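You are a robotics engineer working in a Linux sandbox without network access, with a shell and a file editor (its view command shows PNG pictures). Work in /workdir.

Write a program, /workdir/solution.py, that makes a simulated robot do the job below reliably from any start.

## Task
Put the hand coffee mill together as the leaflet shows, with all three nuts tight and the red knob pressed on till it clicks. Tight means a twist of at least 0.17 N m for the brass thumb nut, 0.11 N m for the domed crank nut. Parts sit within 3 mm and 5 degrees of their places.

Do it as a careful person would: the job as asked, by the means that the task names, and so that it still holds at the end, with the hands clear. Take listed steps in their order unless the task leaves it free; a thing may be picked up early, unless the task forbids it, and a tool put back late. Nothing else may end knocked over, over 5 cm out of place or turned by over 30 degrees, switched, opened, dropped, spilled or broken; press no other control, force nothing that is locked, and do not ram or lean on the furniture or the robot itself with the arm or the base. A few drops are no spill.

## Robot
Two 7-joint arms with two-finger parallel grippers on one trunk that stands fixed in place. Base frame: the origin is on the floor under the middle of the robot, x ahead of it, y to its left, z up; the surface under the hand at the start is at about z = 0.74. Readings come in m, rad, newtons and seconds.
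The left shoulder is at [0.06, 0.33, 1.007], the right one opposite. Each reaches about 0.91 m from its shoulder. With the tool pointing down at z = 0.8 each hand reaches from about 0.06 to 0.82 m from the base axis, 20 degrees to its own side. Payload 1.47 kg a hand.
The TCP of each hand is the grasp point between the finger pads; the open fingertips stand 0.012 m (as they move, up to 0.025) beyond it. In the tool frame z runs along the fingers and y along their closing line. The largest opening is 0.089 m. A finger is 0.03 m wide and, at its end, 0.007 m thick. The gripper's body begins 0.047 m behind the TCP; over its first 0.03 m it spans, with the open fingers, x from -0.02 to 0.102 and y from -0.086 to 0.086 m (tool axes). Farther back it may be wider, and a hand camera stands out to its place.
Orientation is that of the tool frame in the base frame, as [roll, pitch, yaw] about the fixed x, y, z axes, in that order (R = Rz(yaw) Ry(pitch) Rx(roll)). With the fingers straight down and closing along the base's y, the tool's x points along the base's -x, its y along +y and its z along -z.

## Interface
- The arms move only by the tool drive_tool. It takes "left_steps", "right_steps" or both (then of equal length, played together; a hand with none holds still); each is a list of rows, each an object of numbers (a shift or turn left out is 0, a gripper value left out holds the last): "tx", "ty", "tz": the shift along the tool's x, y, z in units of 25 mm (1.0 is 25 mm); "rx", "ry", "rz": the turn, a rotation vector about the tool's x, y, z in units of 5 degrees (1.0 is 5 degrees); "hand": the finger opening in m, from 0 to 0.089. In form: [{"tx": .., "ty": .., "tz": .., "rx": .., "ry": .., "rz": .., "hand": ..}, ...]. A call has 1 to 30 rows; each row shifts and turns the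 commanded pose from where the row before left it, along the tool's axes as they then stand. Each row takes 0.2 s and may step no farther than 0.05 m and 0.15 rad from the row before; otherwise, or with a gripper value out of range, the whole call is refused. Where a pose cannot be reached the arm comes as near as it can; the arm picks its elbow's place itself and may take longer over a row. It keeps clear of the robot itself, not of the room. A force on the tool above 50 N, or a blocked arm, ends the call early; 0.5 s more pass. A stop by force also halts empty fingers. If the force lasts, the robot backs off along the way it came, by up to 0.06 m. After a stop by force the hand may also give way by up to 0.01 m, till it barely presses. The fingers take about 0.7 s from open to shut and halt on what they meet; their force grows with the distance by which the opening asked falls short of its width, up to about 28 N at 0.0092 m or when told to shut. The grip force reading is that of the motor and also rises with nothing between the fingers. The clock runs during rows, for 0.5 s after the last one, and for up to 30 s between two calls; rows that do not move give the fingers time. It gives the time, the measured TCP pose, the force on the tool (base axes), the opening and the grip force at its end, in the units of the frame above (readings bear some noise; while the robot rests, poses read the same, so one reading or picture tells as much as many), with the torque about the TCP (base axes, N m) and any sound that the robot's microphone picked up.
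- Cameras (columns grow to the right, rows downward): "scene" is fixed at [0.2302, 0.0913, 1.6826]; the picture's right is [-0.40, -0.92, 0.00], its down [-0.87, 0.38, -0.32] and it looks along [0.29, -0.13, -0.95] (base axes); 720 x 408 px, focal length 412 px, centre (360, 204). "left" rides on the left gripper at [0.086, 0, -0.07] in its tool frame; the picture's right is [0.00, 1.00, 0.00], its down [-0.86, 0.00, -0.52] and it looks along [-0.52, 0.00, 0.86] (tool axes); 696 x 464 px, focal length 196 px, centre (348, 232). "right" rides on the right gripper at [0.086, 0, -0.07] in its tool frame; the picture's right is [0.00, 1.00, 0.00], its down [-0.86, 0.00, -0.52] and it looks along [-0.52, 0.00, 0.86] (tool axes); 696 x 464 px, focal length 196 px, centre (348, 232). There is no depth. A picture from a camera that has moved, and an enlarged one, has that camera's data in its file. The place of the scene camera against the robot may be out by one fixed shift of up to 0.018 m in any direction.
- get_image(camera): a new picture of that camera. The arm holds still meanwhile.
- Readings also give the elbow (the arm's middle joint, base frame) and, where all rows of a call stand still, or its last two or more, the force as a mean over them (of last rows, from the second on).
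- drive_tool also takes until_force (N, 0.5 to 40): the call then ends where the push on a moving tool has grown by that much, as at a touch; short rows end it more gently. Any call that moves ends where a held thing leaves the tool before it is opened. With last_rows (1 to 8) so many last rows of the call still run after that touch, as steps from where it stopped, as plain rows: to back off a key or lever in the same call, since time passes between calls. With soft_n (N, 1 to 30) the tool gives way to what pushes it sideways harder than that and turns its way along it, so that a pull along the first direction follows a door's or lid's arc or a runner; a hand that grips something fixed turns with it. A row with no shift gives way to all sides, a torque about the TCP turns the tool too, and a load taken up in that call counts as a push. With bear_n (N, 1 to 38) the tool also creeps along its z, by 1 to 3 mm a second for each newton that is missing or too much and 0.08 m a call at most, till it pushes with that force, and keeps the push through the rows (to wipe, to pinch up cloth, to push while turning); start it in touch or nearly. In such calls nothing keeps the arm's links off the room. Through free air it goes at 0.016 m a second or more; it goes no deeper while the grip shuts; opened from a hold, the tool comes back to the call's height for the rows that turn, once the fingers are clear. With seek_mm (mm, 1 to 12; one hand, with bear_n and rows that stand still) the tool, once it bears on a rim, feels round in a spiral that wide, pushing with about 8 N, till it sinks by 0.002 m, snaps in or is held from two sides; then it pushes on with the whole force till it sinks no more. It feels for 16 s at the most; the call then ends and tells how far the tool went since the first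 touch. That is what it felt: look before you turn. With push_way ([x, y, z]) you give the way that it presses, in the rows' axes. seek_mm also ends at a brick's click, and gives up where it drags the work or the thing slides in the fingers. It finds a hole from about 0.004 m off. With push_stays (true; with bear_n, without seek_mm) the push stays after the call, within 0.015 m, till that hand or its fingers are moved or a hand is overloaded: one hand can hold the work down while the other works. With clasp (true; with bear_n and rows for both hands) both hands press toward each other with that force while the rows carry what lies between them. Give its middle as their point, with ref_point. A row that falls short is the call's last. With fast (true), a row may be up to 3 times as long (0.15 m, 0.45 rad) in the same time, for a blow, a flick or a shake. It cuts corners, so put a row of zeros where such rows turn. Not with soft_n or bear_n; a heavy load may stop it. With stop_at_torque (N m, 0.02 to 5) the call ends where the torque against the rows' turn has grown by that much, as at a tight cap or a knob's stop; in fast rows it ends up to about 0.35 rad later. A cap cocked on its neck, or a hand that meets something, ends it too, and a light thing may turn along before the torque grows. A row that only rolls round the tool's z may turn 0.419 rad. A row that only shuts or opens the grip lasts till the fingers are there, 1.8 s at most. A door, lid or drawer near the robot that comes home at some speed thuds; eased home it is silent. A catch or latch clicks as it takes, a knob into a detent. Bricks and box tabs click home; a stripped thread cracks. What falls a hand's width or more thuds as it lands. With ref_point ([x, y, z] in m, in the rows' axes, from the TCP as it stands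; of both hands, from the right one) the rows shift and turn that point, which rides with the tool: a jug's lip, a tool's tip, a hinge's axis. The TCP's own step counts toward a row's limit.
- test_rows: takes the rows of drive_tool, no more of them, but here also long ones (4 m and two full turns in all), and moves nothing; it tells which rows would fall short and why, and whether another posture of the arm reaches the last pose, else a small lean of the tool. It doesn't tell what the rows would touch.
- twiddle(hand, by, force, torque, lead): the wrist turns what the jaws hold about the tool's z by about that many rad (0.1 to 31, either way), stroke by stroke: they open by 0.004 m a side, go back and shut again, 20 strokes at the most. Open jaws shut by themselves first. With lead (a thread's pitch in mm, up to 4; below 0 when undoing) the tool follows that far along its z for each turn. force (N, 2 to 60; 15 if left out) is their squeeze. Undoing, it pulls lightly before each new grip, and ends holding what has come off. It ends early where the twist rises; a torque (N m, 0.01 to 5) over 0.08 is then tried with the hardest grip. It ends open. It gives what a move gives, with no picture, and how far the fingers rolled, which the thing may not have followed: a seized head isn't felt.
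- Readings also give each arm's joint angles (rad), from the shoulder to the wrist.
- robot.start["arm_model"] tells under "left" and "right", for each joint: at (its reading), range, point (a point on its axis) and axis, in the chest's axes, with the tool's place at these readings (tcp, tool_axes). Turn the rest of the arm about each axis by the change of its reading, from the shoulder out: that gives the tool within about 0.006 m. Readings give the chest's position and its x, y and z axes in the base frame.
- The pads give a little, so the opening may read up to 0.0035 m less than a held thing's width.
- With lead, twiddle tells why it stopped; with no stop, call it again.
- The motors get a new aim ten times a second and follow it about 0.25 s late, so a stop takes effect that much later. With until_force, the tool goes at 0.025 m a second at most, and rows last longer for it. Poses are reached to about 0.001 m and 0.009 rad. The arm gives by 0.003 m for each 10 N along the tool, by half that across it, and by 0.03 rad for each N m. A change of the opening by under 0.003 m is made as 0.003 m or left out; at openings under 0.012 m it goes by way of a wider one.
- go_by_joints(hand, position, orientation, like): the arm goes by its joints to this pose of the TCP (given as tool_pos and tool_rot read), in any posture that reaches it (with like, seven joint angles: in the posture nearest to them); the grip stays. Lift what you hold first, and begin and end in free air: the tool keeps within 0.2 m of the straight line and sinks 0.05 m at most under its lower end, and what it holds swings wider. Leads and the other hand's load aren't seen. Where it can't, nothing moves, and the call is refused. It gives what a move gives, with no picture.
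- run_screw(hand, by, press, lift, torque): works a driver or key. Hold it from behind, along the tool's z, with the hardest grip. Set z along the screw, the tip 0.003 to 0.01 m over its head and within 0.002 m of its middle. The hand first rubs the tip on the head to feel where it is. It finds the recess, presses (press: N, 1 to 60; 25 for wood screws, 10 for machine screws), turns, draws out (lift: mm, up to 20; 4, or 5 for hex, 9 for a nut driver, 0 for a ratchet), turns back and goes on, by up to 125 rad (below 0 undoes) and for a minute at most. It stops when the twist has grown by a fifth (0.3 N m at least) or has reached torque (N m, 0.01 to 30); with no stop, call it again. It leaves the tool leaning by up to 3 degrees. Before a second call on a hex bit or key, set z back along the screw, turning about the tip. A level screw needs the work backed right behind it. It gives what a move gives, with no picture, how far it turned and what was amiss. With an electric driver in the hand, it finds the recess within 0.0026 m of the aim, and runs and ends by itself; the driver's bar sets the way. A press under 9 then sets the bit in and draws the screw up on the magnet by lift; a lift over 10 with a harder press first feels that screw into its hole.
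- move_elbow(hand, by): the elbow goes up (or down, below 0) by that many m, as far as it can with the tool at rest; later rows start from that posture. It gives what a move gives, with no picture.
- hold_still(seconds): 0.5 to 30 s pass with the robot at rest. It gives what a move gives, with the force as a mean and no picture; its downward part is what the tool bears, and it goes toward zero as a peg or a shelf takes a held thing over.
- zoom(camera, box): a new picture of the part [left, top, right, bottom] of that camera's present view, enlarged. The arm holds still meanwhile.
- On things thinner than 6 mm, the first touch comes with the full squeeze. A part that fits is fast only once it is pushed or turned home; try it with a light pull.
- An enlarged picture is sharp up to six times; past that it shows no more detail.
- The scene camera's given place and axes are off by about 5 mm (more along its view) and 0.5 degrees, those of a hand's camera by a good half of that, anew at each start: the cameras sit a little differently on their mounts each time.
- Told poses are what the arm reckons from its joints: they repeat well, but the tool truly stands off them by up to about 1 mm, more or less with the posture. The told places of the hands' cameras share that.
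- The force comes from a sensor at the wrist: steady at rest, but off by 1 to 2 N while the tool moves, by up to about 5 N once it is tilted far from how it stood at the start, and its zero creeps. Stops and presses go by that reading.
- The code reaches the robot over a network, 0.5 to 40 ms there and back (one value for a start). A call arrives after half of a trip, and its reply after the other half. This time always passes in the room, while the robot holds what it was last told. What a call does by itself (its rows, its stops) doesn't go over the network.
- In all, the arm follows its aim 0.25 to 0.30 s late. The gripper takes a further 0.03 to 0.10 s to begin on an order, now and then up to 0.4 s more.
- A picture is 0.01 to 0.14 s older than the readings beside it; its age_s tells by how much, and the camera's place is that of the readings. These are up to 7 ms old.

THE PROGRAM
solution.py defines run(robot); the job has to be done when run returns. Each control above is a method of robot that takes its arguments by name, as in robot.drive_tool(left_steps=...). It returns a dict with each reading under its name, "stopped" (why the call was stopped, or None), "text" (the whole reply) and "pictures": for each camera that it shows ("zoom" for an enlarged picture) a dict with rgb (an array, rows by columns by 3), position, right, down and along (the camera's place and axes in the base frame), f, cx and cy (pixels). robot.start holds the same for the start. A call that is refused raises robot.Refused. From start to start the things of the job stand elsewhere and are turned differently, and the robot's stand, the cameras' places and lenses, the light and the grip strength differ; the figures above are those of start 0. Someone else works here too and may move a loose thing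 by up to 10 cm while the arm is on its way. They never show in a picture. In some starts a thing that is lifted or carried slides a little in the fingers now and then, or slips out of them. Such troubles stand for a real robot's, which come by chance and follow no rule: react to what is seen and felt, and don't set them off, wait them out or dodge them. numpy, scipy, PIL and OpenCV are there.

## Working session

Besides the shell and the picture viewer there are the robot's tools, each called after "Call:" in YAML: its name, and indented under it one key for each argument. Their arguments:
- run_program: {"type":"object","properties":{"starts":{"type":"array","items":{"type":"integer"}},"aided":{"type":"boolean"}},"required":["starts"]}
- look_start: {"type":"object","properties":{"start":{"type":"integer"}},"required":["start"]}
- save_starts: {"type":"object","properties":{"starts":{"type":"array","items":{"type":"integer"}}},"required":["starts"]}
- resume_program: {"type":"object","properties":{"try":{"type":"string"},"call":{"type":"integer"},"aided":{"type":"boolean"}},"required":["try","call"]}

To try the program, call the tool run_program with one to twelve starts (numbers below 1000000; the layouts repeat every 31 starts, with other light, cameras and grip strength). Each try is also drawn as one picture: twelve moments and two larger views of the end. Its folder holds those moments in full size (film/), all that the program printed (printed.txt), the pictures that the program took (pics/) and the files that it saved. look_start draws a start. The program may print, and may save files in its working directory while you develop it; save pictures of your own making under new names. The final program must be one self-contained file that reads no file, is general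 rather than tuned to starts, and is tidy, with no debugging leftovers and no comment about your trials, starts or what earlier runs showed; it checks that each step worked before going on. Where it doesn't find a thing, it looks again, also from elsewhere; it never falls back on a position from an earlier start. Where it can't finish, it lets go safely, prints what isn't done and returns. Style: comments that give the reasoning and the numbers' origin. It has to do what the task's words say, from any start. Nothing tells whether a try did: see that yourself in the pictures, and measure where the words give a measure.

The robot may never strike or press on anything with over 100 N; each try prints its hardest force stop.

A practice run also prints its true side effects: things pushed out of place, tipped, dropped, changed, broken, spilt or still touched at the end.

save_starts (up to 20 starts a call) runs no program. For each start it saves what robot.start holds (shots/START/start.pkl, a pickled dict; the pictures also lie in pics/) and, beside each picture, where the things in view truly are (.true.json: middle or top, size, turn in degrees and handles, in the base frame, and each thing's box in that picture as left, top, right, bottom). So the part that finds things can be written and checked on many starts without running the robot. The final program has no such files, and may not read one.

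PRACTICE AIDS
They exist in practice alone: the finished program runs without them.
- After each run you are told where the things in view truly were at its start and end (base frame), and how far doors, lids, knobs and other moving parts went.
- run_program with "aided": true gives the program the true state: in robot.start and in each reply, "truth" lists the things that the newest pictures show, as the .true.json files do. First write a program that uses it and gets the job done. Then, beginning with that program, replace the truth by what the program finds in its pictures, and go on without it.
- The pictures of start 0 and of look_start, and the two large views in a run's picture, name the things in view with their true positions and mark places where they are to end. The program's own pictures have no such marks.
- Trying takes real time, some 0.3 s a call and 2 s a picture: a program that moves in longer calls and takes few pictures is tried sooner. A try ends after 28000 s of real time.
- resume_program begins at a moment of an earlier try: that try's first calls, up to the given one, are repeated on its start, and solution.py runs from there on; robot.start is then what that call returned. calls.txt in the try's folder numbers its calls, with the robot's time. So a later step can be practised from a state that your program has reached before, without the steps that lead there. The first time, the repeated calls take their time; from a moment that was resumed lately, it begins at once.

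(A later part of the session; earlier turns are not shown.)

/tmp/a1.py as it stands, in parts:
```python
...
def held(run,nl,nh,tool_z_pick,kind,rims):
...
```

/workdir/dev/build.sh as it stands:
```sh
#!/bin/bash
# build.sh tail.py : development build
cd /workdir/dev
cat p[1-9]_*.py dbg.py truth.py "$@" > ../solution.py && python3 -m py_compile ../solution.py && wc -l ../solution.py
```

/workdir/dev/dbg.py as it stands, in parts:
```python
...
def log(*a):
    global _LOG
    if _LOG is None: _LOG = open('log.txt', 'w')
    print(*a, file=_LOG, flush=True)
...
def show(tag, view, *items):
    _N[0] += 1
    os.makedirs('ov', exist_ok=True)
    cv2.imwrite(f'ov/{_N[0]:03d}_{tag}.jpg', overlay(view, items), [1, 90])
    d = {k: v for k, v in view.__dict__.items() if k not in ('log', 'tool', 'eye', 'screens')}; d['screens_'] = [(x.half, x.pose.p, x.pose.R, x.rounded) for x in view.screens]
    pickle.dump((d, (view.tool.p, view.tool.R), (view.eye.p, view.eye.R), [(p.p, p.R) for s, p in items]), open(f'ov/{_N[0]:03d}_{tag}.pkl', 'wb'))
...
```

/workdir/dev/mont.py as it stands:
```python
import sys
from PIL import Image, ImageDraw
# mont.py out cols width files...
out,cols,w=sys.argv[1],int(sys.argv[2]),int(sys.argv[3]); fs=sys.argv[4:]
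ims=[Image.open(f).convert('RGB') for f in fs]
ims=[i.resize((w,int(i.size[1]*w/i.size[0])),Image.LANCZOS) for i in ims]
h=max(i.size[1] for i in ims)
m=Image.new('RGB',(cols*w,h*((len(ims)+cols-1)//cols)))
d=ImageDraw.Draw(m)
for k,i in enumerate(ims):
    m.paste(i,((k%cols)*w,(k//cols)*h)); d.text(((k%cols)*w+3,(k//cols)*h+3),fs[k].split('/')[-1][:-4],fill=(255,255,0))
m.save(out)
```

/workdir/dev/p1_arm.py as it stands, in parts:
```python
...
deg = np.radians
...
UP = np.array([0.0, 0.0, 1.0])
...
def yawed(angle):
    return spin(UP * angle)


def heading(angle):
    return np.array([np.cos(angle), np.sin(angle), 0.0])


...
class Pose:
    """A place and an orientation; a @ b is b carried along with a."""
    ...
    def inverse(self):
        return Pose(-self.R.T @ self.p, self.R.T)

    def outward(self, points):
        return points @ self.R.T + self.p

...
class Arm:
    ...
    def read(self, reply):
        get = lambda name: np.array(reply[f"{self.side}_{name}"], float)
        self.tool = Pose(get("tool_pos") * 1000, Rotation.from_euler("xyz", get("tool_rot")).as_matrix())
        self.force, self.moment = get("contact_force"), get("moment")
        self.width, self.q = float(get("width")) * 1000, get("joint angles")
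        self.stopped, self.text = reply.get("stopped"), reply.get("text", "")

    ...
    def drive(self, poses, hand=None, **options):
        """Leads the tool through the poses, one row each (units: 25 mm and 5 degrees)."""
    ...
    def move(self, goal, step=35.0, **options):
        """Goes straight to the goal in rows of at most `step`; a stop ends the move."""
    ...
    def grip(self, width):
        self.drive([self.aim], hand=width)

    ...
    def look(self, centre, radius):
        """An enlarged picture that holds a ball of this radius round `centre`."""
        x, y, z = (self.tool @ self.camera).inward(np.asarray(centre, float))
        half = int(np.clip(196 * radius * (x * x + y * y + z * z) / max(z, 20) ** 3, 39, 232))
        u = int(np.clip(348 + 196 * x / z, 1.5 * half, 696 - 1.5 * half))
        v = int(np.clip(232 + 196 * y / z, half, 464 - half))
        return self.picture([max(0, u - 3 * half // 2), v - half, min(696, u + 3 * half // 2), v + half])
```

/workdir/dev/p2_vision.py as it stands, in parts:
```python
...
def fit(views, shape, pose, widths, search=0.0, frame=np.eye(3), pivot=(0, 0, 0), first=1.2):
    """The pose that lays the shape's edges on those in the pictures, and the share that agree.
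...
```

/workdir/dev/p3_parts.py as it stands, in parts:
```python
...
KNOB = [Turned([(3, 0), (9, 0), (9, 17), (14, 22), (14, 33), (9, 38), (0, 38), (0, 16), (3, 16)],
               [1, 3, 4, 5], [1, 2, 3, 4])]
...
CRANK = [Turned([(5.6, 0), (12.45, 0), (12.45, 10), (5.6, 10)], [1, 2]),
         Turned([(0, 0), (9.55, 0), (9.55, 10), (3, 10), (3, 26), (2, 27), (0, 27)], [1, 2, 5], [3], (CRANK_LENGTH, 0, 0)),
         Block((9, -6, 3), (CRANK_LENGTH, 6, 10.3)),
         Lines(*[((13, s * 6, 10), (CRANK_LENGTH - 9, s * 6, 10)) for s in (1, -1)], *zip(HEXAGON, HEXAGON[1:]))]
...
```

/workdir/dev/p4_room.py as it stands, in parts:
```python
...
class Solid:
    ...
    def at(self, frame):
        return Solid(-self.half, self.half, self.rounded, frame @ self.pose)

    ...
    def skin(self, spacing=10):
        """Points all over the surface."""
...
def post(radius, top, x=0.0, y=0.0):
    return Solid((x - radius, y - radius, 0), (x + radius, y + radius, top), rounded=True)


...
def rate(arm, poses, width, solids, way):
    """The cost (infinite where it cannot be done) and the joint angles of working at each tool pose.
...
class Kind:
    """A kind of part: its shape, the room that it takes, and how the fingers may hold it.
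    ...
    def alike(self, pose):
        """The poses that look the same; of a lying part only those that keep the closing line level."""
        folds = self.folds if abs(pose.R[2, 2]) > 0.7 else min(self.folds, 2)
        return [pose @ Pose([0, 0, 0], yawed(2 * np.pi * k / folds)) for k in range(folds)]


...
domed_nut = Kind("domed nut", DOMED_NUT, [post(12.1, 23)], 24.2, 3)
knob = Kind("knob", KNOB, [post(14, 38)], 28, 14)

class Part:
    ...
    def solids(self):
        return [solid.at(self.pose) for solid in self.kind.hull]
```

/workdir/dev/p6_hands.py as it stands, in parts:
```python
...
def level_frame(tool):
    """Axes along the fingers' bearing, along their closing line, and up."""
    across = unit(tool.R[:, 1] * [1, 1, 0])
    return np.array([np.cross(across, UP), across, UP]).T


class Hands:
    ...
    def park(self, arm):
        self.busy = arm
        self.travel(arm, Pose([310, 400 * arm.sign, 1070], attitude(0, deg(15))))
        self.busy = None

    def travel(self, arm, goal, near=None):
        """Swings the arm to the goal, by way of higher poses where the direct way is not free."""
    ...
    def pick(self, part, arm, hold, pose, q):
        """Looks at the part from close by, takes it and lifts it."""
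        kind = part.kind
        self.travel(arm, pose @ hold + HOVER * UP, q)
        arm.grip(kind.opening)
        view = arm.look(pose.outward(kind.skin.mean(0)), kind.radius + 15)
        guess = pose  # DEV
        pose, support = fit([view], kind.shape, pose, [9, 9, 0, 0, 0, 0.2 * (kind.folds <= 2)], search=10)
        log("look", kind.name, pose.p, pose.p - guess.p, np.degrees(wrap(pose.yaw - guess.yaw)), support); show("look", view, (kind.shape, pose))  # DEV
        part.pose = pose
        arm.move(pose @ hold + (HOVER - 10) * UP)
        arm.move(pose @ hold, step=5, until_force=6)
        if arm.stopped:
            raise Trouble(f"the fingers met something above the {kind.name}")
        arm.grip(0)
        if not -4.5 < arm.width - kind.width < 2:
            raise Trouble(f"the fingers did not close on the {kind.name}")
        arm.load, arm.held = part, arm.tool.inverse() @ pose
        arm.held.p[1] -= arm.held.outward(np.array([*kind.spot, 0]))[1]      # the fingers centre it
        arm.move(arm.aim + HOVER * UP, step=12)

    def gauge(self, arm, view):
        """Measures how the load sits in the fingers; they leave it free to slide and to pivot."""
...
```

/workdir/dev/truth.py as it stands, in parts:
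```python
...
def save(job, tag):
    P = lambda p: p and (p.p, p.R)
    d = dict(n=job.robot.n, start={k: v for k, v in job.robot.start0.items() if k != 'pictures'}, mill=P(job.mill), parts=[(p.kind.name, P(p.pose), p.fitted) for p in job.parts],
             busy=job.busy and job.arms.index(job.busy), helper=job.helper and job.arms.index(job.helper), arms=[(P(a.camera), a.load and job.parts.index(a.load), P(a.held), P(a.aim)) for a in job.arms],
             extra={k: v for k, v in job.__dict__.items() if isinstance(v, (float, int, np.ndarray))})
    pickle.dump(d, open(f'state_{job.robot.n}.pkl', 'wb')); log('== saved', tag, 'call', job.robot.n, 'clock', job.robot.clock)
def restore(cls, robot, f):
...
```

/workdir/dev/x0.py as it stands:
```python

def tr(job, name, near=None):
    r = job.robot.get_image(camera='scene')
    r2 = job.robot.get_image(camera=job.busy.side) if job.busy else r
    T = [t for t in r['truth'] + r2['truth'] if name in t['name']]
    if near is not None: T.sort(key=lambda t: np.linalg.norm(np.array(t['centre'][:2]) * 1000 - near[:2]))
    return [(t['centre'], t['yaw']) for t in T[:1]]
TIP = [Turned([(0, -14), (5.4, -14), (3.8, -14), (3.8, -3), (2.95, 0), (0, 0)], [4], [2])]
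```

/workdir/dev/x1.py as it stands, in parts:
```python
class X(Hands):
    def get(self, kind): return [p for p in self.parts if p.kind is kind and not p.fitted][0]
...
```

```bash
cd /workdir/dev; cat > x3.py <<'EOF'

def run(robot):
    job = restore(X, robot, '/workdir/runs/028_start0/state_473.pkl')
    arm, other = job.arms
    seat = job.seat + [0.5, 0.5, 0]
    hold = domed_nut.hold(0, deg(30))
    P = lambda b: Pose(seat + 2 * UP, yawed(b)) @ hold
    B = deg(np.arange(-25, -90, -8)); b = B[0]
    f, l = heading(b), heading(b + np.pi / 2)
    cyc = [(3, 1), (-5, 1), (-13, 1), (-13, 0), (-13, -1), (-5, -1), (3, -1), (11, -1), (11, 0), (11, 1)]
    stops = 0
    for k in range(12):
        arm.grip(30); arm.move(P(b))
        save(job, 'stroke')
        arm.drive([P(c) for c in B], hand=0, stop_at_torque=0.18); stops += bool(arm.stopped)
        log(tr(job, 'domed'), tr(job, 'crank arm'), job.robot.last['right_contact_force'])
        if stops == 3: break
        if not arm.stopped:
            arm.grip(30); arm.move(P(b)); arm.move(P(b) + 11 * f)
            for k in range(2): arm.drive([P(b) + a * f + 7 * c * l for a, c in cyc * 3])
            arm.move(P(b))
    arm.grip(34); arm.move(arm.aim + 50 * UP)
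    other.move(other.aim - 70 * heading(0))
    log(tr(job, 'mill box'), tr(job, 'crank arm'))
    job.helper = None; job.park(other); job.busy = arm
    save(job, 'tight')
EOF
./build.sh x0.py x1.py x3.py
```

```text
1086 ../solution.py
```

Call:
resume_program:
  try: "028_start0"
  call: 473
  aided: true

```text
start 0: the program crashed; ended at 722 s after 7 calls; force stops 0; side effects: mill crank is still touched; mill dome is still touched; picture: runs/029_start0/film.png
truly, at the start (base frame, m): grounds drawer middle [0.565, 0.121, 0.759], turned -101.0 degrees; ring burr middle [0.43, -0.003, 0.752], turned 39.0 degrees; burr spindle middle [0.743, -0.24, 0.816], turned -90.0 degrees; bean hopper middle [0.632, -0.179, 0.765], turned -48.0 degrees; white bearing bush middle [0.414, -0.152, 0.751], turned -171.0 degrees; wooden hopper cover middle [0.706, 0.134, 0.745], turned -4.0 degrees; brass spacer collar middle [0.464, 0.169, 0.745], turned 39.0 degrees; crank arm middle [0.343, 0.128, 0.753], turned -159.0 degrees; brass thumb nut middle [0.544, 0.039, 0.749], turned -114.0 degrees; brass thumb nut middle [0.491, -0.143, 0.749], turned -144.0 degrees; domed crank nut middle [0.493, 0.041, 0.751], turned -115.0 degrees; red crank knob middle [0.659, -0.299, 0.754], turned 169.0 degrees; black handwheel middle [0.498, 0.248, 0.746], turned -90.0 degrees; black handwheel middle [0.574, 0.248, 0.746], turned -90.0 degrees; black handwheel middle [0.65, 0.248, 0.746], turned -90.0 degrees; coffee mill box middle [0.66, -0.035, 0.791], turned -90.0 degrees
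truly, at the end (base frame, m): grounds drawer middle [0.565, 0.121, 0.759], turned -101.0 degrees; burr spindle middle [0.667, -0.037, 0.86], turned -93.0 degrees; bean hopper middle [0.667, -0.039, 0.85], turned -91.0 degrees; wooden hopper cover middle [0.668, -0.039, 0.88], turned -35.0 degrees; brass spacer collar middle [0.667, -0.038, 0.894], turned -111.0 degrees; crank arm middle [0.666, -0.077, 0.91], turned -93.0 degrees; brass thumb nut middle [0.62, 0.012, 0.84], turned 149.0 degrees; brass thumb nut middle [0.714, -0.089, 0.84], turned 37.0 degrees; domed crank nut middle [0.668, -0.037, 0.926], turned -110.0 degrees; red crank knob middle [0.659, -0.299, 0.754], turned 169.0 degrees; coffee mill box middle [0.659, -0.038, 0.791], turned -92.0 degrees; spindle rest middle [0.743, -0.24, 0.753], turned -90.0 degrees; coffee mill leaflet middle [0.887, -0.02, 0.873], turned -90.0 degrees; drip tower stand middle [0.533, -0.395, 0.854], turned -90.0 degrees; three-armed plate middle [0.702, -0.405, 0.746], turned -90.0 degrees; black handwheel middle [0.65, 0.248, 0.746], turned -90.0 degrees
Traceback (most recent call last):
  File "solution.py", line 1076, in run
    log(tr(job, 'domed'), tr(job, 'crank arm'), job.robot.last['right_contact_force'])
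                                                ~~~~~~~~~~~~~~^^^^^^^^^^^^^^^^^^^^^^^
KeyError: 'right_contact_force'
```

```bash
cd /workdir; grep -v "drive [123]  " runs/029_start0/log.txt | cut -c1-230
```

```text
== saved stroke call 475 clock 719.6
   #476 t722.1 l drive 9 {'stop_at_torque': 0.18} p[667.6 -33.5 944.1] F[-0.9, -1.6, 0.5] M[0.05, -0.01, 0.05] w24.8
```

```bash
cd /workdir/dev; sed -i "s/, job.robot.last\['right_contact_force'\])/)/" x3.py; ./build.sh x0.py x1.py x3.py
```

```text
1086 ../solution.py
```

Call:
resume_program:
  try: "028_start0"
  call: 473
  aided: true

```text
start 0: the program ran to its end; ended at 805 s after 68 calls; force stops 0; side effects: none; picture: runs/030_start0/film.png
truly, at the start (base frame, m): grounds drawer middle [0.565, 0.121, 0.759], turned -101.0 degrees; ring burr middle [0.43, -0.003, 0.752], turned 39.0 degrees; burr spindle middle [0.743, -0.24, 0.816], turned -90.0 degrees; bean hopper middle [0.632, -0.179, 0.765], turned -48.0 degrees; white bearing bush middle [0.414, -0.152, 0.751], turned -171.0 degrees; wooden hopper cover middle [0.706, 0.134, 0.745], turned -4.0 degrees; brass spacer collar middle [0.464, 0.169, 0.745], turned 39.0 degrees; crank arm middle [0.343, 0.128, 0.753], turned -159.0 degrees; brass thumb nut middle [0.544, 0.039, 0.749], turned -114.0 degrees; brass thumb nut middle [0.491, -0.143, 0.749], turned -144.0 degrees; domed crank nut middle [0.493, 0.041, 0.751], turned -115.0 degrees; red crank knob middle [0.659, -0.299, 0.754], turned 169.0 degrees; black handwheel middle [0.498, 0.248, 0.746], turned -90.0 degrees; black handwheel middle [0.574, 0.248, 0.746], turned -90.0 degrees; black handwheel middle [0.65, 0.248, 0.746], turned -90.0 degrees;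 coffee mill box middle [0.66, -0.035, 0.791], turned -90.0 degrees
truly, at the end (base frame, m): grounds drawer middle [0.565, 0.121, 0.759], turned -101.0 degrees; bean hopper middle [0.667, -0.039, 0.85], turned -91.0 degrees; wooden hopper cover middle [0.668, -0.039, 0.88], turned -36.0 degrees; brass spacer collar middle [0.667, -0.039, 0.894], turned -111.0 degrees; crank arm middle [0.662, -0.078, 0.912], turned -97.0 degrees; brass thumb nut middle [0.62, 0.012, 0.84], turned 150.0 degrees; brass thumb nut middle [0.714, -0.089, 0.84], turned 37.0 degrees; domed crank nut middle [0.667, -0.039, 0.922], turned 76.0 degrees; red crank knob middle [0.659, -0.299, 0.754], turned 169.0 degrees; coffee mill box middle [0.659, -0.038, 0.791], turned -92.0 degrees; coffee mill leaflet middle [0.887, -0.02, 0.873], turned -90.0 degrees; spindle rest middle [0.743, -0.24, 0.753], turned -90.0 degrees; white stone filter middle [0.403, -0.532, 0.757], turned -90.0 degrees; coffee carafe middle [0.488, -0.532, 0.776], turned -90.0 degrees; black handwheel middle [0.65, 0.248, 0.746], turned -90.0 degrees; orange sealing ring middle [0.733, 0.242, 0.744], turned -90.0 degrees
```

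```bash
cd /workdir; grep -v "drive [123]  " runs/030_start0/log.txt | cut -c1-230
```

```text
== saved stroke call 475 clock 719.6
   #476 t722.1 l drive 9 {'stop_at_torque': 0.18} p[667.3 -33.5 943.9] F[-1.0, -1.5, 0.7] M[0.03, 0.0, 0.05] w24.8
[([0.668, -0.037, 0.926], -110.0)] [([0.666, -0.077, 0.91], -93.0)]
   #482 t725.6 l drive 9  p[662.9 -36.2 944.4] F[0.2, 0.1, 0.4] M[0.0, 0.05, -0.03] w29.6
   #484 t733.0 l drive 30  p[675.3 -37.9 944.5] F[-0.8, -2.3, 1.2] M[-0.02, 0.08, 0.01] w29.9
   #485 t739.5 l drive 30  p[674.5 -37.6 944.1] F[-0.8, -2.6, 0.4] M[-0.04, 0.07, 0.0] w29.9
== saved stroke call 488 clock 741.8
   #489 t744.4 l drive 9 {'stop_at_torque': 0.18} p[667.9 -33.5 943.6] F[-1.5, -0.8, 0.5] M[-0.01, 0.07, 0.04] w24.8
[([0.668, -0.038, 0.925], 178.0)] [([0.666, -0.077, 0.91], -93.0)]
   #495 t747.9 l drive 9  p[663.4 -36.  943.9] F[0.4, 0.6, 0.3] M[-0.06, 0.07, -0.06] w29.9
   #497 t755.2 l drive 30  p[675.2 -36.9 943.5] F[-0.6, -1.4, 0.3] M[-0.03, 0.09, -0.03] w30.4
   #498 t761.8 l drive 30  p[675.1 -37.1 943.8] F[-0.5, -2.4, 0.4] M[0.0, 0.06, 0.01] w30.8
== saved stroke call 501 clock 764.0
   #502 t767.0 l drive 9 {'stop_at_torque': 0.18} p[667.9 -33.7 943.2] F[-1.0, 0.0, 0.7] M[0.07, 0.05, 0.06] w24.8
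[([0.668, -0.038, 0.923], 115.0)] [([0.666, -0.077, 0.91], -93.0)]
   #508 t770.7 l drive 9  p[663.  -36.6 944.7] F[0.1, 0.1, 0.7] M[0.01, 0.06, -0.02] w29.6
   #510 t778.0 l drive 30  p[674.4 -37.1 944.4] F[-0.6, -2.2, 0.6] M[-0.03, 0.07, -0.01] w29.9
   #511 t784.6 l drive 30  p[674.6 -37.5 944.2] F[-0.8, -2.7, 0.9] M[-0.03, 0.06, 0.01] w29.9
== saved stroke call 514 clock 787.0
   #515 t789.0 l drive 9 {'stop_at_torque': 0.18} p[665.  -35.  944.3] F[-0.2, -0.1, 0.9] M[-0.02, 0.04, 0.0] w24.8 stopped in row 5 (left hand): the torque grew by the amount asked; the commanded pose is now the measured one
[([0.669, -0.039, 0.922], 85.0)] [([0.667, -0.077, 0.912], -93.0)]
   #521 t791.5 l drive 4  p[664.  -36.5 944.9] F[0.1, 0.3, 0.8] M[0.0, 0.07, -0.02] w30.4
== saved stroke call 521 clock 791.5
   #522 t793.2 l drive 9 {'stop_at_torque': 0.18} p[663.4 -36.3 944.5] F[-0.8, -0.5, 1.2] M[-0.08, 0.1, -0.03] w24.8 stopped in row 4 (left hand): the torque grew by the amount asked; the commanded pose is now the measured one
[([0.668, -0.039, 0.922], 77.0)] [([0.666, -0.078, 0.912], -93.0)]
== saved stroke call 528 clock 795.3
   #529 t796.9 l drive 9 {'stop_at_torque': 0.18} p[664.9 -35.7 944.6] F[-0.6, -0.5, 0.9] M[-0.06, 0.1, -0.05] w24.8 stopped in row 4 (left hand): the torque grew by the amount asked; the commanded pose is now the measured one
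[([0.669, -0.039, 0.922], 74.0)] [([0.667, -0.077, 0.913], -94.0)]
[([0.659, -0.038, 0.791], -92.0)] [([0.662, -0.078, 0.912], -97.0)]
   #541 t805.2 r go_by 0  p[ 309.7 -400.5 1070.2] F[0.1, 0.0, 0.3] M[-0.01, 0.03, -0.01] w0.0
== saved tight call 541 clock 805.2
```

```bash
cd /workdir/dev; python3 - <<'EOF'
s=open('p4_room.py').read()
s=s.replace('knob = Kind("knob", KNOB, [post(14, 38)], 28, 14)','knob = Kind("knob", KNOB, [post(14, 38)], 28, 12, bite=(0, 8))')
open('p4_room.py','w').write(s)
s=open('p6_hands.py').read()
s=s.replace("[9, 9, 0, 0, 0, 0.2 * (kind.folds <= 2)], search=10)","[9, 9, 0, 0, 0, 0.2 * (kind.folds <= 2 or pose.tilt > 1)], search=10, pivot=kind.skin.mean(0))")
s=s.replace("arm.held.p[1] -= arm.held.outward(np.array([*kind.spot, 0]))[1]","arm.held.p[1] -= arm.held.outward(np.array([*kind.spot, kind.floor + 6]))[1]")
open('p6_hands.py','w').write(s)
EOF
cat > x3.py <<'EOF'

def run(robot):
    job = restore(X, robot, '/workdir/runs/030_start0/state_541.pkl')
    part = job.get(knob); cr = [p for p in job.parts if p.kind is crank][0]
    cr.pose = Pose(job.at(159.5).p, yawed(deg(-97)))
    goals = knob.alike(cr.pose @ Pose([80, 0, 10]))
    plan = job.plan(part, goals, 30 * UP, deg([80, 70, 90]))
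    arm = plan[0]; job.pick(part, *plan)
    show('held', arm.look((arm.tool @ arm.held).outward(20 * UP), 30), (KNOB, arm.tool @ arm.held))
    cost, q = rate(arm, [g @ arm.held.inverse() for g in goals], 38, job.solids(arm, part), 30 * UP); log(cost)
    goal = goals[cost.argmin()]; tool = goal @ arm.held.inverse(); out = level_frame(tool)[:, 0]; out *= np.sign(out @ tool.R[:, 2])
    views = []
    for k, w in enumerate((30 * UP - 45 * out, 35 * UP)):
        if k == 0: job.travel(arm, tool + w, q[cost.argmin()])
        else: arm.move(tool + w)
        views.append(arm.look(goal.p + w / 2 + 20 * UP, 45)); job.gauge(arm, views[-1])
        views[-1].screens = [s.at(arm.tool @ arm.held) for s in knob.hull]
        p, sup = fit(views[-1:], CRANK[1:], cr.pose, [3, 3, 0, 0, 0, 0.03], search=6, pivot=(80, 0, 0)); log('pin', p.outward(np.array([80, 0, 10.])), sup); show('pin', views[-1], (CRANK, p))
    p, sup = fit(views, CRANK[1:], p, [3, 3, 2, 0, 0, 0.03], pivot=(80, 0, 0)); log('pin', p.outward(np.array([80, 0, 10.])), sup)
    goal = Pose(p.outward(np.array([80, 0, 10.])), goal.R); tool = goal @ arm.held.inverse()
    arm.move(tool + 30 * UP); arm.move(tool + 20 * UP, step=4, until_force=4)
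    job.goal = goal.p
    save(job, 'above pin')
    arm.move(tool - 4 * UP, step=2, until_force=3); log('touch', (arm.tool @ arm.held).p - goal.p)
    show('touch', arm.look(goal.p + 15 * UP, 30))
    save(job, 'on pin')
EOF
./build.sh x0.py x1.py x3.py
```

```text
1086 ../solution.py
```

Call:
resume_program:
  try: "030_start0"
  call: 541
  aided: true

```text
start 0: the program ran to its end; ended at 833 s after 18 calls; force stops 0; side effects: mill knob is still touched; picture: runs/031_start0/film.png
truly, at the start (base frame, m): grounds drawer middle [0.565, 0.121, 0.759], turned -101.0 degrees; ring burr middle [0.43, -0.003, 0.752], turned 39.0 degrees; burr spindle middle [0.743, -0.24, 0.816], turned -90.0 degrees; bean hopper middle [0.632, -0.179, 0.765], turned -48.0 degrees; white bearing bush middle [0.414, -0.152, 0.751], turned -171.0 degrees; wooden hopper cover middle [0.706, 0.134, 0.745], turned -4.0 degrees; brass spacer collar middle [0.464, 0.169, 0.745], turned 39.0 degrees; crank arm middle [0.343, 0.128, 0.753], turned -159.0 degrees; brass thumb nut middle [0.544, 0.039, 0.749], turned -114.0 degrees; brass thumb nut middle [0.491, -0.143, 0.749], turned -144.0 degrees; domed crank nut middle [0.493, 0.041, 0.751], turned -115.0 degrees; red crank knob middle [0.659, -0.299, 0.754], turned 169.0 degrees; black handwheel middle [0.498, 0.248, 0.746], turned -90.0 degrees; black handwheel middle [0.574, 0.248, 0.746], turned -90.0 degrees; black handwheel middle [0.65, 0.248, 0.746], turned -90.0 degrees; coffee mill box middle [0.66, -0.035, 0.791], turned -90.0 degrees
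truly, at the end (base frame, m): grounds drawer middle [0.565, 0.121, 0.759], turned -101.0 degrees; bean hopper middle [0.667, -0.039, 0.85], turned -91.0 degrees; wooden hopper cover middle [0.668, -0.039, 0.88], turned -36.0 degrees; brass spacer collar middle [0.667, -0.039, 0.894], turned -111.0 degrees; crank arm middle [0.662, -0.078, 0.911], turned -97.0 degrees; brass thumb nut middle [0.62, 0.012, 0.84], turned 150.0 degrees; brass thumb nut middle [0.714, -0.089, 0.84], turned 37.0 degrees; domed crank nut middle [0.667, -0.04, 0.922], turned 76.0 degrees; red crank knob middle [0.657, -0.12, 0.927], turned -156.0 degrees; coffee mill box middle [0.659, -0.038, 0.791], turned -92.0 degrees; spindle rest middle [0.743, -0.24, 0.753], turned -90.0 degrees; coffee mill leaflet middle [0.887, -0.02, 0.873], turned -90.0 degrees; drip tower stand middle [0.533, -0.395, 0.854], turned -90.0 degrees; three-armed plate middle [0.702, -0.405, 0.746], turned -90.0 degrees; blue index cap middle [0.462, 0.428, 0.747], turned -90.0 degrees; red index cap middle [0.462, 0.488, 0.747], turned -90.0 degrees
```

```bash
cd /workdir; cat runs/031_start0/log.txt | cut -c1-230;  python3 dev/mont.py /tmp/m1.png 3 640 runs/031_start0/ov/*.jpg
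```

```text
plan knob 4.130248248530094 ('right', np.float64(80.0), np.float64(-11.000000000000009))
   #542 t808.5 l go_by 0  p[ 309.8  400.5 1069.7] F[-0.3, 0.1, 0.7] M[0.0, 0.01, -0.01] w33.7
   #543 t812.4 r go_by 0  p[ 672.5 -301.1  830.6] F[0.0, 0.2, 0.4] M[-0.06, -0.02, 0.0] w0.0
   #544 t813.6 r drive 1  p[ 671.8 -301.7  830.4] F[-0.2, 0.2, 0.4] M[-0.06, -0.06, 0.01] w38.1
look knob [ 641.7  -294.84  754.  ] [1.35 0.53 0.  ] -151.29725569691294 0.7005621
   #546 t814.9 r drive 1  p[ 672.7 -300.5  821.1] F[0.1, 0.1, 0.6] M[-0.03, -0.02, -0.01] w38.1
   #547 t817.7 r drive 11 {'until_force': 6} p[ 673.3 -300.6  770.5] F[-0.5, 0.3, 0.5] M[-0.07, -0.1, -0.01] w38.1
   #548 t818.9 r drive 1  p[ 673.3 -300.6  770.6] F[-0.4, 0.2, 0.3] M[-0.05, -0.09, -0.02] w27.5
   #549 t820.4 r drive 5  p[ 672.4 -300.7  830. ] F[-0.4, 0.0, 0.0] M[-0.05, -0.06, -0.01] w27.5
[ inf  inf  inf  inf  inf 2.56 2.24 2.15 2.1   inf 2.5  2.7  2.83 2.28 3.99  inf  inf  inf  inf  inf  inf  inf  inf  inf]
   #551 t825.1 r go_by 0  p[ 586.7 -148.2 1022.1] F[-0.1, 0.5, 0.3] M[-0.04, 0.06, -0.02] w27.5
   #552 t826.7 r go_by 0  p[ 601.  -143.1  972.1] F[-0.1, -0.1, 0.7] M[-0.06, 0.1, 0.0] w27.5
gauge knob [-0.69  0.07 -0.81] [0.75 2.94 0.  ] 0.8433717
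pin [ 658.01 -119.26  909.5 ] 0.64895725
   #554 t827.9 r drive 2  p[ 642.5 -125.3  976.1] F[-0.2, -0.4, 0.7] M[-0.04, 0.1, 0.04] w27.5
gauge knob [-0.12 -0.06 -0.09] [-1.22  1.31  0.  ] 0.8549981
pin [ 658.01 -117.62  909.5 ] 0.58295643
pin [ 657.86 -117.78  910.07] 0.43588528
   #556 t829.0 r drive 1  p[ 641.7 -124.3  972.8] F[0.1, -0.3, 0.6] M[-0.02, 0.08, 0.03] w27.5
   #557 t830.2 r drive 3 {'until_force': 4} p[ 641.7 -124.1  962.8] F[0.0, 0.4, 0.5] M[-0.05, 0.09, -0.07] w27.5
== saved above pin call 557 clock 830.2
   #558 t833.2 r drive 12 {'until_force': 3} p[ 642.6 -125.2  942.5] F[-0.5, -0.4, 1.8] M[-0.04, 0.07, -0.01] w27.5 stopped in row 12 (right hand): TOUCH
touch [ 0.67 -0.71 -0.66]
== saved on pin call 559 clock 833.2
```

```bash
cd /workdir; ls; ls dev; wc -l dev/*.py; cat dev/build.sh; nproc; free -g
```

```text
__pycache__
dev
pics
runs
shots
solution.py
start0
base.py
build.sh
cal.py
cal2.py
cal3.py
camtruth.pkl
dbg.py
e1.py
e2.py
e3.py
e4.py
e5.py
fing.pkl
fing.py
fing2.py
lay.py
m1.py
m2.py
m3.py
meas.py
mont.py
off.py
p1_arm.py
p2_vision.py
p3_parts.py
p4_room.py
p6_hands.py
t1.py
truth.py
x0.py
x1.py
x2.py
x3.py
x4.py
   90 dev/base.py
   58 dev/cal.py
   40 dev/cal2.py
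   25 dev/cal3.py
   44 dev/dbg.py
   27 dev/e1.py
   19 dev/e2.py
   30 dev/e3.py
   11 dev/e4.py
   33 dev/e5.py
   97 dev/fing.py
   20 dev/fing2.py
   24 dev/lay.py
   15 dev/m1.py
   17 dev/m2.py
   18 dev/m3.py
   44 dev/meas.py
   12 dev/mont.py
   41 dev/off.py
  240 dev/p1_arm.py
  298 dev/p2_vision.py
   52 dev/p3_parts.py
  165 dev/p4_room.py
  159 dev/p6_hands.py
   19 dev/t1.py
   33 dev/truth.py
    8 dev/x0.py
   61 dev/x1.py
   22 dev/x2.py
   26 dev/x3.py
   17 dev/x4.py
 1765 total
#!/bin/bash
# build.sh tail.py : development build
cd /workdir/dev
cat p[1-9]_*.py dbg.py truth.py "$@" > ../solution.py && python3 -m py_compile ../solution.py && wc -l ../solution.py
2
               total        used        free      shared  buff/cache   available
Mem:               3           0           3           0           0           3
Swap:              0           0           0
```

```bash
cd /workdir/dev; cat p1_arm.py
```

```text
"""Puts the hand coffee mill together in the order of its leaflet.

Lengths are in mm and angles in rad, in the base frame, unless a comment says otherwise.
The sizes of parts and hand were measured on enlarged, rectified camera pictures.
"""
import cv2
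import numpy as np
from scipy.spatial.transform import Rotation

deg = np.radians
BENCH = 740.0                      # height of the bench top
UP = np.array([0.0, 0.0, 1.0])


class Trouble(Exception):
    """A step did not go as planned; the text says how."""


# ---------------------------------------------------------------- geometry

def spin(vector):
    """The rotation matrix of a rotation vector."""
    return Rotation.from_rotvec(vector).as_matrix()


def spin_of(matrix):
    """The rotation vector of a rotation matrix."""
    return Rotation.from_matrix(matrix).as_rotvec()


def yawed(angle):
    return spin(UP * angle)


def heading(angle):
    return np.array([np.cos(angle), np.sin(angle), 0.0])


def wrap(angle, period=2 * np.pi):
    return (angle + period / 2) % period - period / 2


def unit(v):
    return v / np.maximum(np.linalg.norm(v, axis=-1, keepdims=True), 1e-9)


class Pose:
    """A place and an orientation; a @ b is b carried along with a."""

    def __init__(self, p, R=None):
        self.p = np.array(p, float)
        self.R = np.eye(3) if R is None else np.array(R, float)

    def __matmul__(self, other):
        return Pose(self.p + self.R @ other.p, self.R @ other.R)

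    def __add__(self, shift):
        return Pose(self.p + shift, self.R)

    def __sub__(self, shift):
        return Pose(self.p - shift, self.R)

    def inverse(self):
        return Pose(-self.R.T @ self.p, self.R.T)

    def outward(self, points):
        return points @ self.R.T + self.p

    def inward(self, points):
        return (points - self.p) @ self.R

    def turned(self, vector, about):
        R = spin(vector)
        return Pose(about + R @ (self.p - about), R @ self.R)

    @property
    def yaw(self):
        return np.arctan2(self.R[1, 0], self.R[0, 0])

    @property
    def tilt(self):
        return np.arccos(np.clip(self.R[2, 2], -1, 1))


def between(a, b, share):
    return Pose(a.p + share * (b.p - a.p), spin(share * spin_of(b.R @ a.R.T)) @ a.R)


def attitude(azimuth, lean):
    """Tool axes with the fingers leaning from straight down toward `azimuth`.

    The camera is on the upper side, so a lean lifts it clear of the work, and the
    closing line stays level, so upright parts are gripped squarely at any lean.
    """
    return yawed(azimuth) @ spin([0, -lean, 0]) @ np.diag([1.0, -1.0, -1.0])


# ---------------------------------------------------------------- the arms

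CAMERA_PITCH = deg(31.13)          # the hand camera looks this far back toward the fingers
CAMERA = Pose([86, 0, -70], np.array([[0, 1, 0],
                                      [-np.cos(CAMERA_PITCH), 0, -np.sin(CAMERA_PITCH)],
                                      [-np.sin(CAMERA_PITCH), 0, np.cos(CAMERA_PITCH)]]).T)
WIDE_OPEN = 88.7


def tip_reach(width):
    """How far the fingertips stand beyond the TCP: they swing on links 54.7 mm long."""
    return 25 - 54.7 + np.sqrt(54.7 ** 2 - (width / 2 - 9.1) ** 2)


class Arm:
    """One arm: its latest readings, its kinematics and its plain moves."""

    def __init__(self, robot, side, start):
        self.robot, self.side = robot, side
        self.sign = 1 if side == "left" else -1
        self.camera = CAMERA       # in the tool frame, until it is calibrated
        self.load = self.held = None       # the part in the fingers, and its pose in the tool frame
        self.read(start)
        self.aim, self.idle_force = self.tool, self.force
        model, chest = start["arm_model"][side], np.array(start["chest position"])
        self.q0 = np.array(model["at"])
        self.limits = np.array(model["range"])
        self.points = (np.array(model["point"]) + chest) * 1000
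        self.axes = unit(np.array(model["axis"]))
        self.tool0 = Pose((np.array(model["tcp"]) + chest) * 1000, self.tool.R)

    def read(self, reply):
        get = lambda name: np.array(reply[f"{self.side}_{name}"], float)
        self.tool = Pose(get("tool_pos") * 1000, Rotation.from_euler("xyz", get("tool_rot")).as_matrix())
        self.force, self.moment = get("contact_force"), get("moment")
        self.width, self.q = float(get("width")) * 1000, get("joint angles")
        self.stopped, self.text = reply.get("stopped"), reply.get("text", "")

    def forward(self, q):
        """Tool places, tool axes, joint points and joint axes for rows of joint angles."""
        R, t = np.tile(np.eye(3), (len(q), 1, 1)), np.zeros((len(q), 3))
        points, axes = [], []
        for point, axis, angle in zip(self.points, self.axes, (q - self.q0).T):
            points.append(R @ point + t)
            axes.append(R @ axis)
            R = R @ spin(axis * angle[:, None])
            t = points[-1] - R @ point
        return R @ self.tool0.p + t, R @ self.tool0.R, np.stack(points, 1), np.stack(axes, 1)

    def solve(self, poses, q, rounds=40):
        """Joint angles for the poses, by damped least squares from the rows of q.

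        The spare freedom keeps the elbow upright (third joint near zero). Also gives how
        well each posture serves: 0 if it misses its pose or is close to a joint's end or
        to full stretch, else the Jacobian's smallest singular value.
        """
        p, R = np.array([a.p for a in poses]), np.array([a.R for a in poses])
        q = np.array(q, float)
        for i in range(rounds + 1):
            p1, R1, points, axes = self.forward(q)
            error = np.c_[(p - p1) / 1000, 0.3 * spin_of(R @ R1.transpose(0, 2, 1))]
            J = np.concatenate([np.cross(axes, p1[:, None] - points) / 1000, 0.3 * axes], 2)
            JJ = J.transpose(0, 2, 1) @ J
            if i == rounds:
                break
            late = i >= rounds - 6
            inverse = J @ np.linalg.inv(JJ + (1e-5 if late else 3e-4) * np.eye(6))
            bias = np.zeros_like(q)
            bias[:, 2] = 0 if late else -0.3 * q[:, 2]
            step = bias + np.einsum("nij,nj->ni", inverse, error - np.einsum("nij,ni->nj", J, bias))
            step *= np.minimum(1, 0.5 / np.maximum(np.abs(step).max(1, keepdims=True), 1e-9))
            q = np.clip(q + step, self.limits[:, 0], self.limits[:, 1])
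        room = np.minimum(q - self.limits[:, 0], self.limits[:, 1] - q).min(1)
        good = (np.linalg.norm(error, axis=1) < 5e-4) & (room > 0.12) & (q[:, 3] > 0.6) & (np.abs(q[:, 2]) < 1)
        return q, good * np.sqrt(np.linalg.eigvalsh(JJ)[:, 0].clip(0))

    def postures(self, poses):
        """The best joint angles for each pose, tried from several postures of the wrist."""
        wrists = [(0, 0.8, 0), (0, 0.8, 2.3), (0, 0.8, -2.3), (1.2, 0.8, -1.2), (-1.2, 0.8, 1.2), (0, -0.7, 0)]
        seeds = []
        for pose in poses:
            x, y, _ = pose.p - 200 * pose.R[:, 2] - self.points[0]
            seeds += [(-self.sign * np.arctan2(y, x), 0.3, 0, 1.8, *wrist) for wrist in wrists]
        q, merit = self.solve([pose for pose in poses for _ in wrists], seeds)
        rank = np.where(merit > 0, merit - 0.012 * np.abs(q[:, 4]) - 0.003 * np.abs(q[:, 6]), -1)
        best = rank.reshape(len(poses), -1).argmax(1) + len(wrists) * np.arange(len(poses))
        return q[best], merit[best]

    def drive(self, poses, hand=None, **options):
        """Leads the tool through the poses, one row each (units: 25 mm and 5 degrees)."""
        rows = []
        for last, pose in zip([self.aim] + poses, poses):
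            step = last.inverse() @ pose
            values = np.r_[step.p / 25, spin_of(step.R) / deg(5)].round(6)
            rows.append(dict(zip(("tx", "ty", "tz", "rx", "ry", "rz"), map(float, values))))
        if hand is not None:
            rows[0]["hand"] = min(hand, WIDE_OPEN) / 1000
        self.read(self.robot.drive_tool(**{self.side + "_steps": rows}, **options))
        # Rows count from the commanded pose. A stop leaves that on the rows' way, as far as the tool got.
        if {"bear_n", "soft_n"} & set(options) or "is now the measured one" in self.text:
            self.aim = self.tool
        elif self.stopped:
            way = [between(a, b, k) for a, b in zip([self.aim] + poses, poses) for k in np.linspace(0, 1, 21)]
            self.aim = min(way, key=lambda pose: np.linalg.norm(np.r_[pose.p - self.tool.p, 60 * (pose.R - self.tool.R).ravel()]))
        else:
            self.aim = poses[-1]
        # Some calls shift it unseen. The joints follow to 0.5 mm and 6 mrad, and give under a
        # push; any larger gap is taken to be such a shift.
        give = max(np.linalg.norm(self.force - self.idle_force) - 1.2, 0)
        shift, turn = self.tool.p - self.aim.p, spin_of(self.tool.R @ self.aim.R.T)
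        shift -= shift.clip(-0.5 - give, 0.5 + give)
        turn -= turn.clip(-0.006 - 0.003 * give, 0.006 + 0.003 * give)
        self.aim = self.aim.turned(turn, self.aim.p) + shift

    def move(self, goal, step=35.0, **options):
        """Goes straight to the goal in rows of at most `step`; a stop ends the move."""
        gap = self.aim.inverse() @ goal
        n = int(max(np.linalg.norm(gap.p) / step - 1e-6, np.linalg.norm(spin_of(gap.R)) / 0.13)) + 1
        poses = [between(self.aim, goal, k / n) for k in range(1, n + 1)]
        for i in range(0, n, 30):
            self.drive(poses[i:i + 30], **options)
            if self.stopped:
                break

    def swing(self, goal, q):
        angles = Rotation.from_matrix(goal.R).as_euler("xyz")
        self.read(self.robot.go_by_joints(hand=self.side, position=(goal.p / 1000).tolist(),
                                          orientation=angles.tolist(), like=list(map(float, q))))
        self.aim, self.idle_force = self.tool if self.stopped else goal, self.force

    def grip(self, width):
        self.drive([self.aim], hand=width)

    def picture(self, box):
        return View(self.robot.zoom(camera=self.side, box=box)["pictures"]["zoom"], self)

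    def look(self, centre, radius):
        """An enlarged picture that holds a ball of this radius round `centre`."""
        x, y, z = (self.tool @ self.camera).inward(np.asarray(centre, float))
        half = int(np.clip(196 * radius * (x * x + y * y + z * z) / max(z, 20) ** 3, 39, 232))
        u = int(np.clip(348 + 196 * x / z, 1.5 * half, 696 - 1.5 * half))
        v = int(np.clip(232 + 196 * y / z, half, 464 - half))
        return self.picture([max(0, u - 3 * half // 2), v - half, min(696, u + 3 * half // 2), v + half])
```

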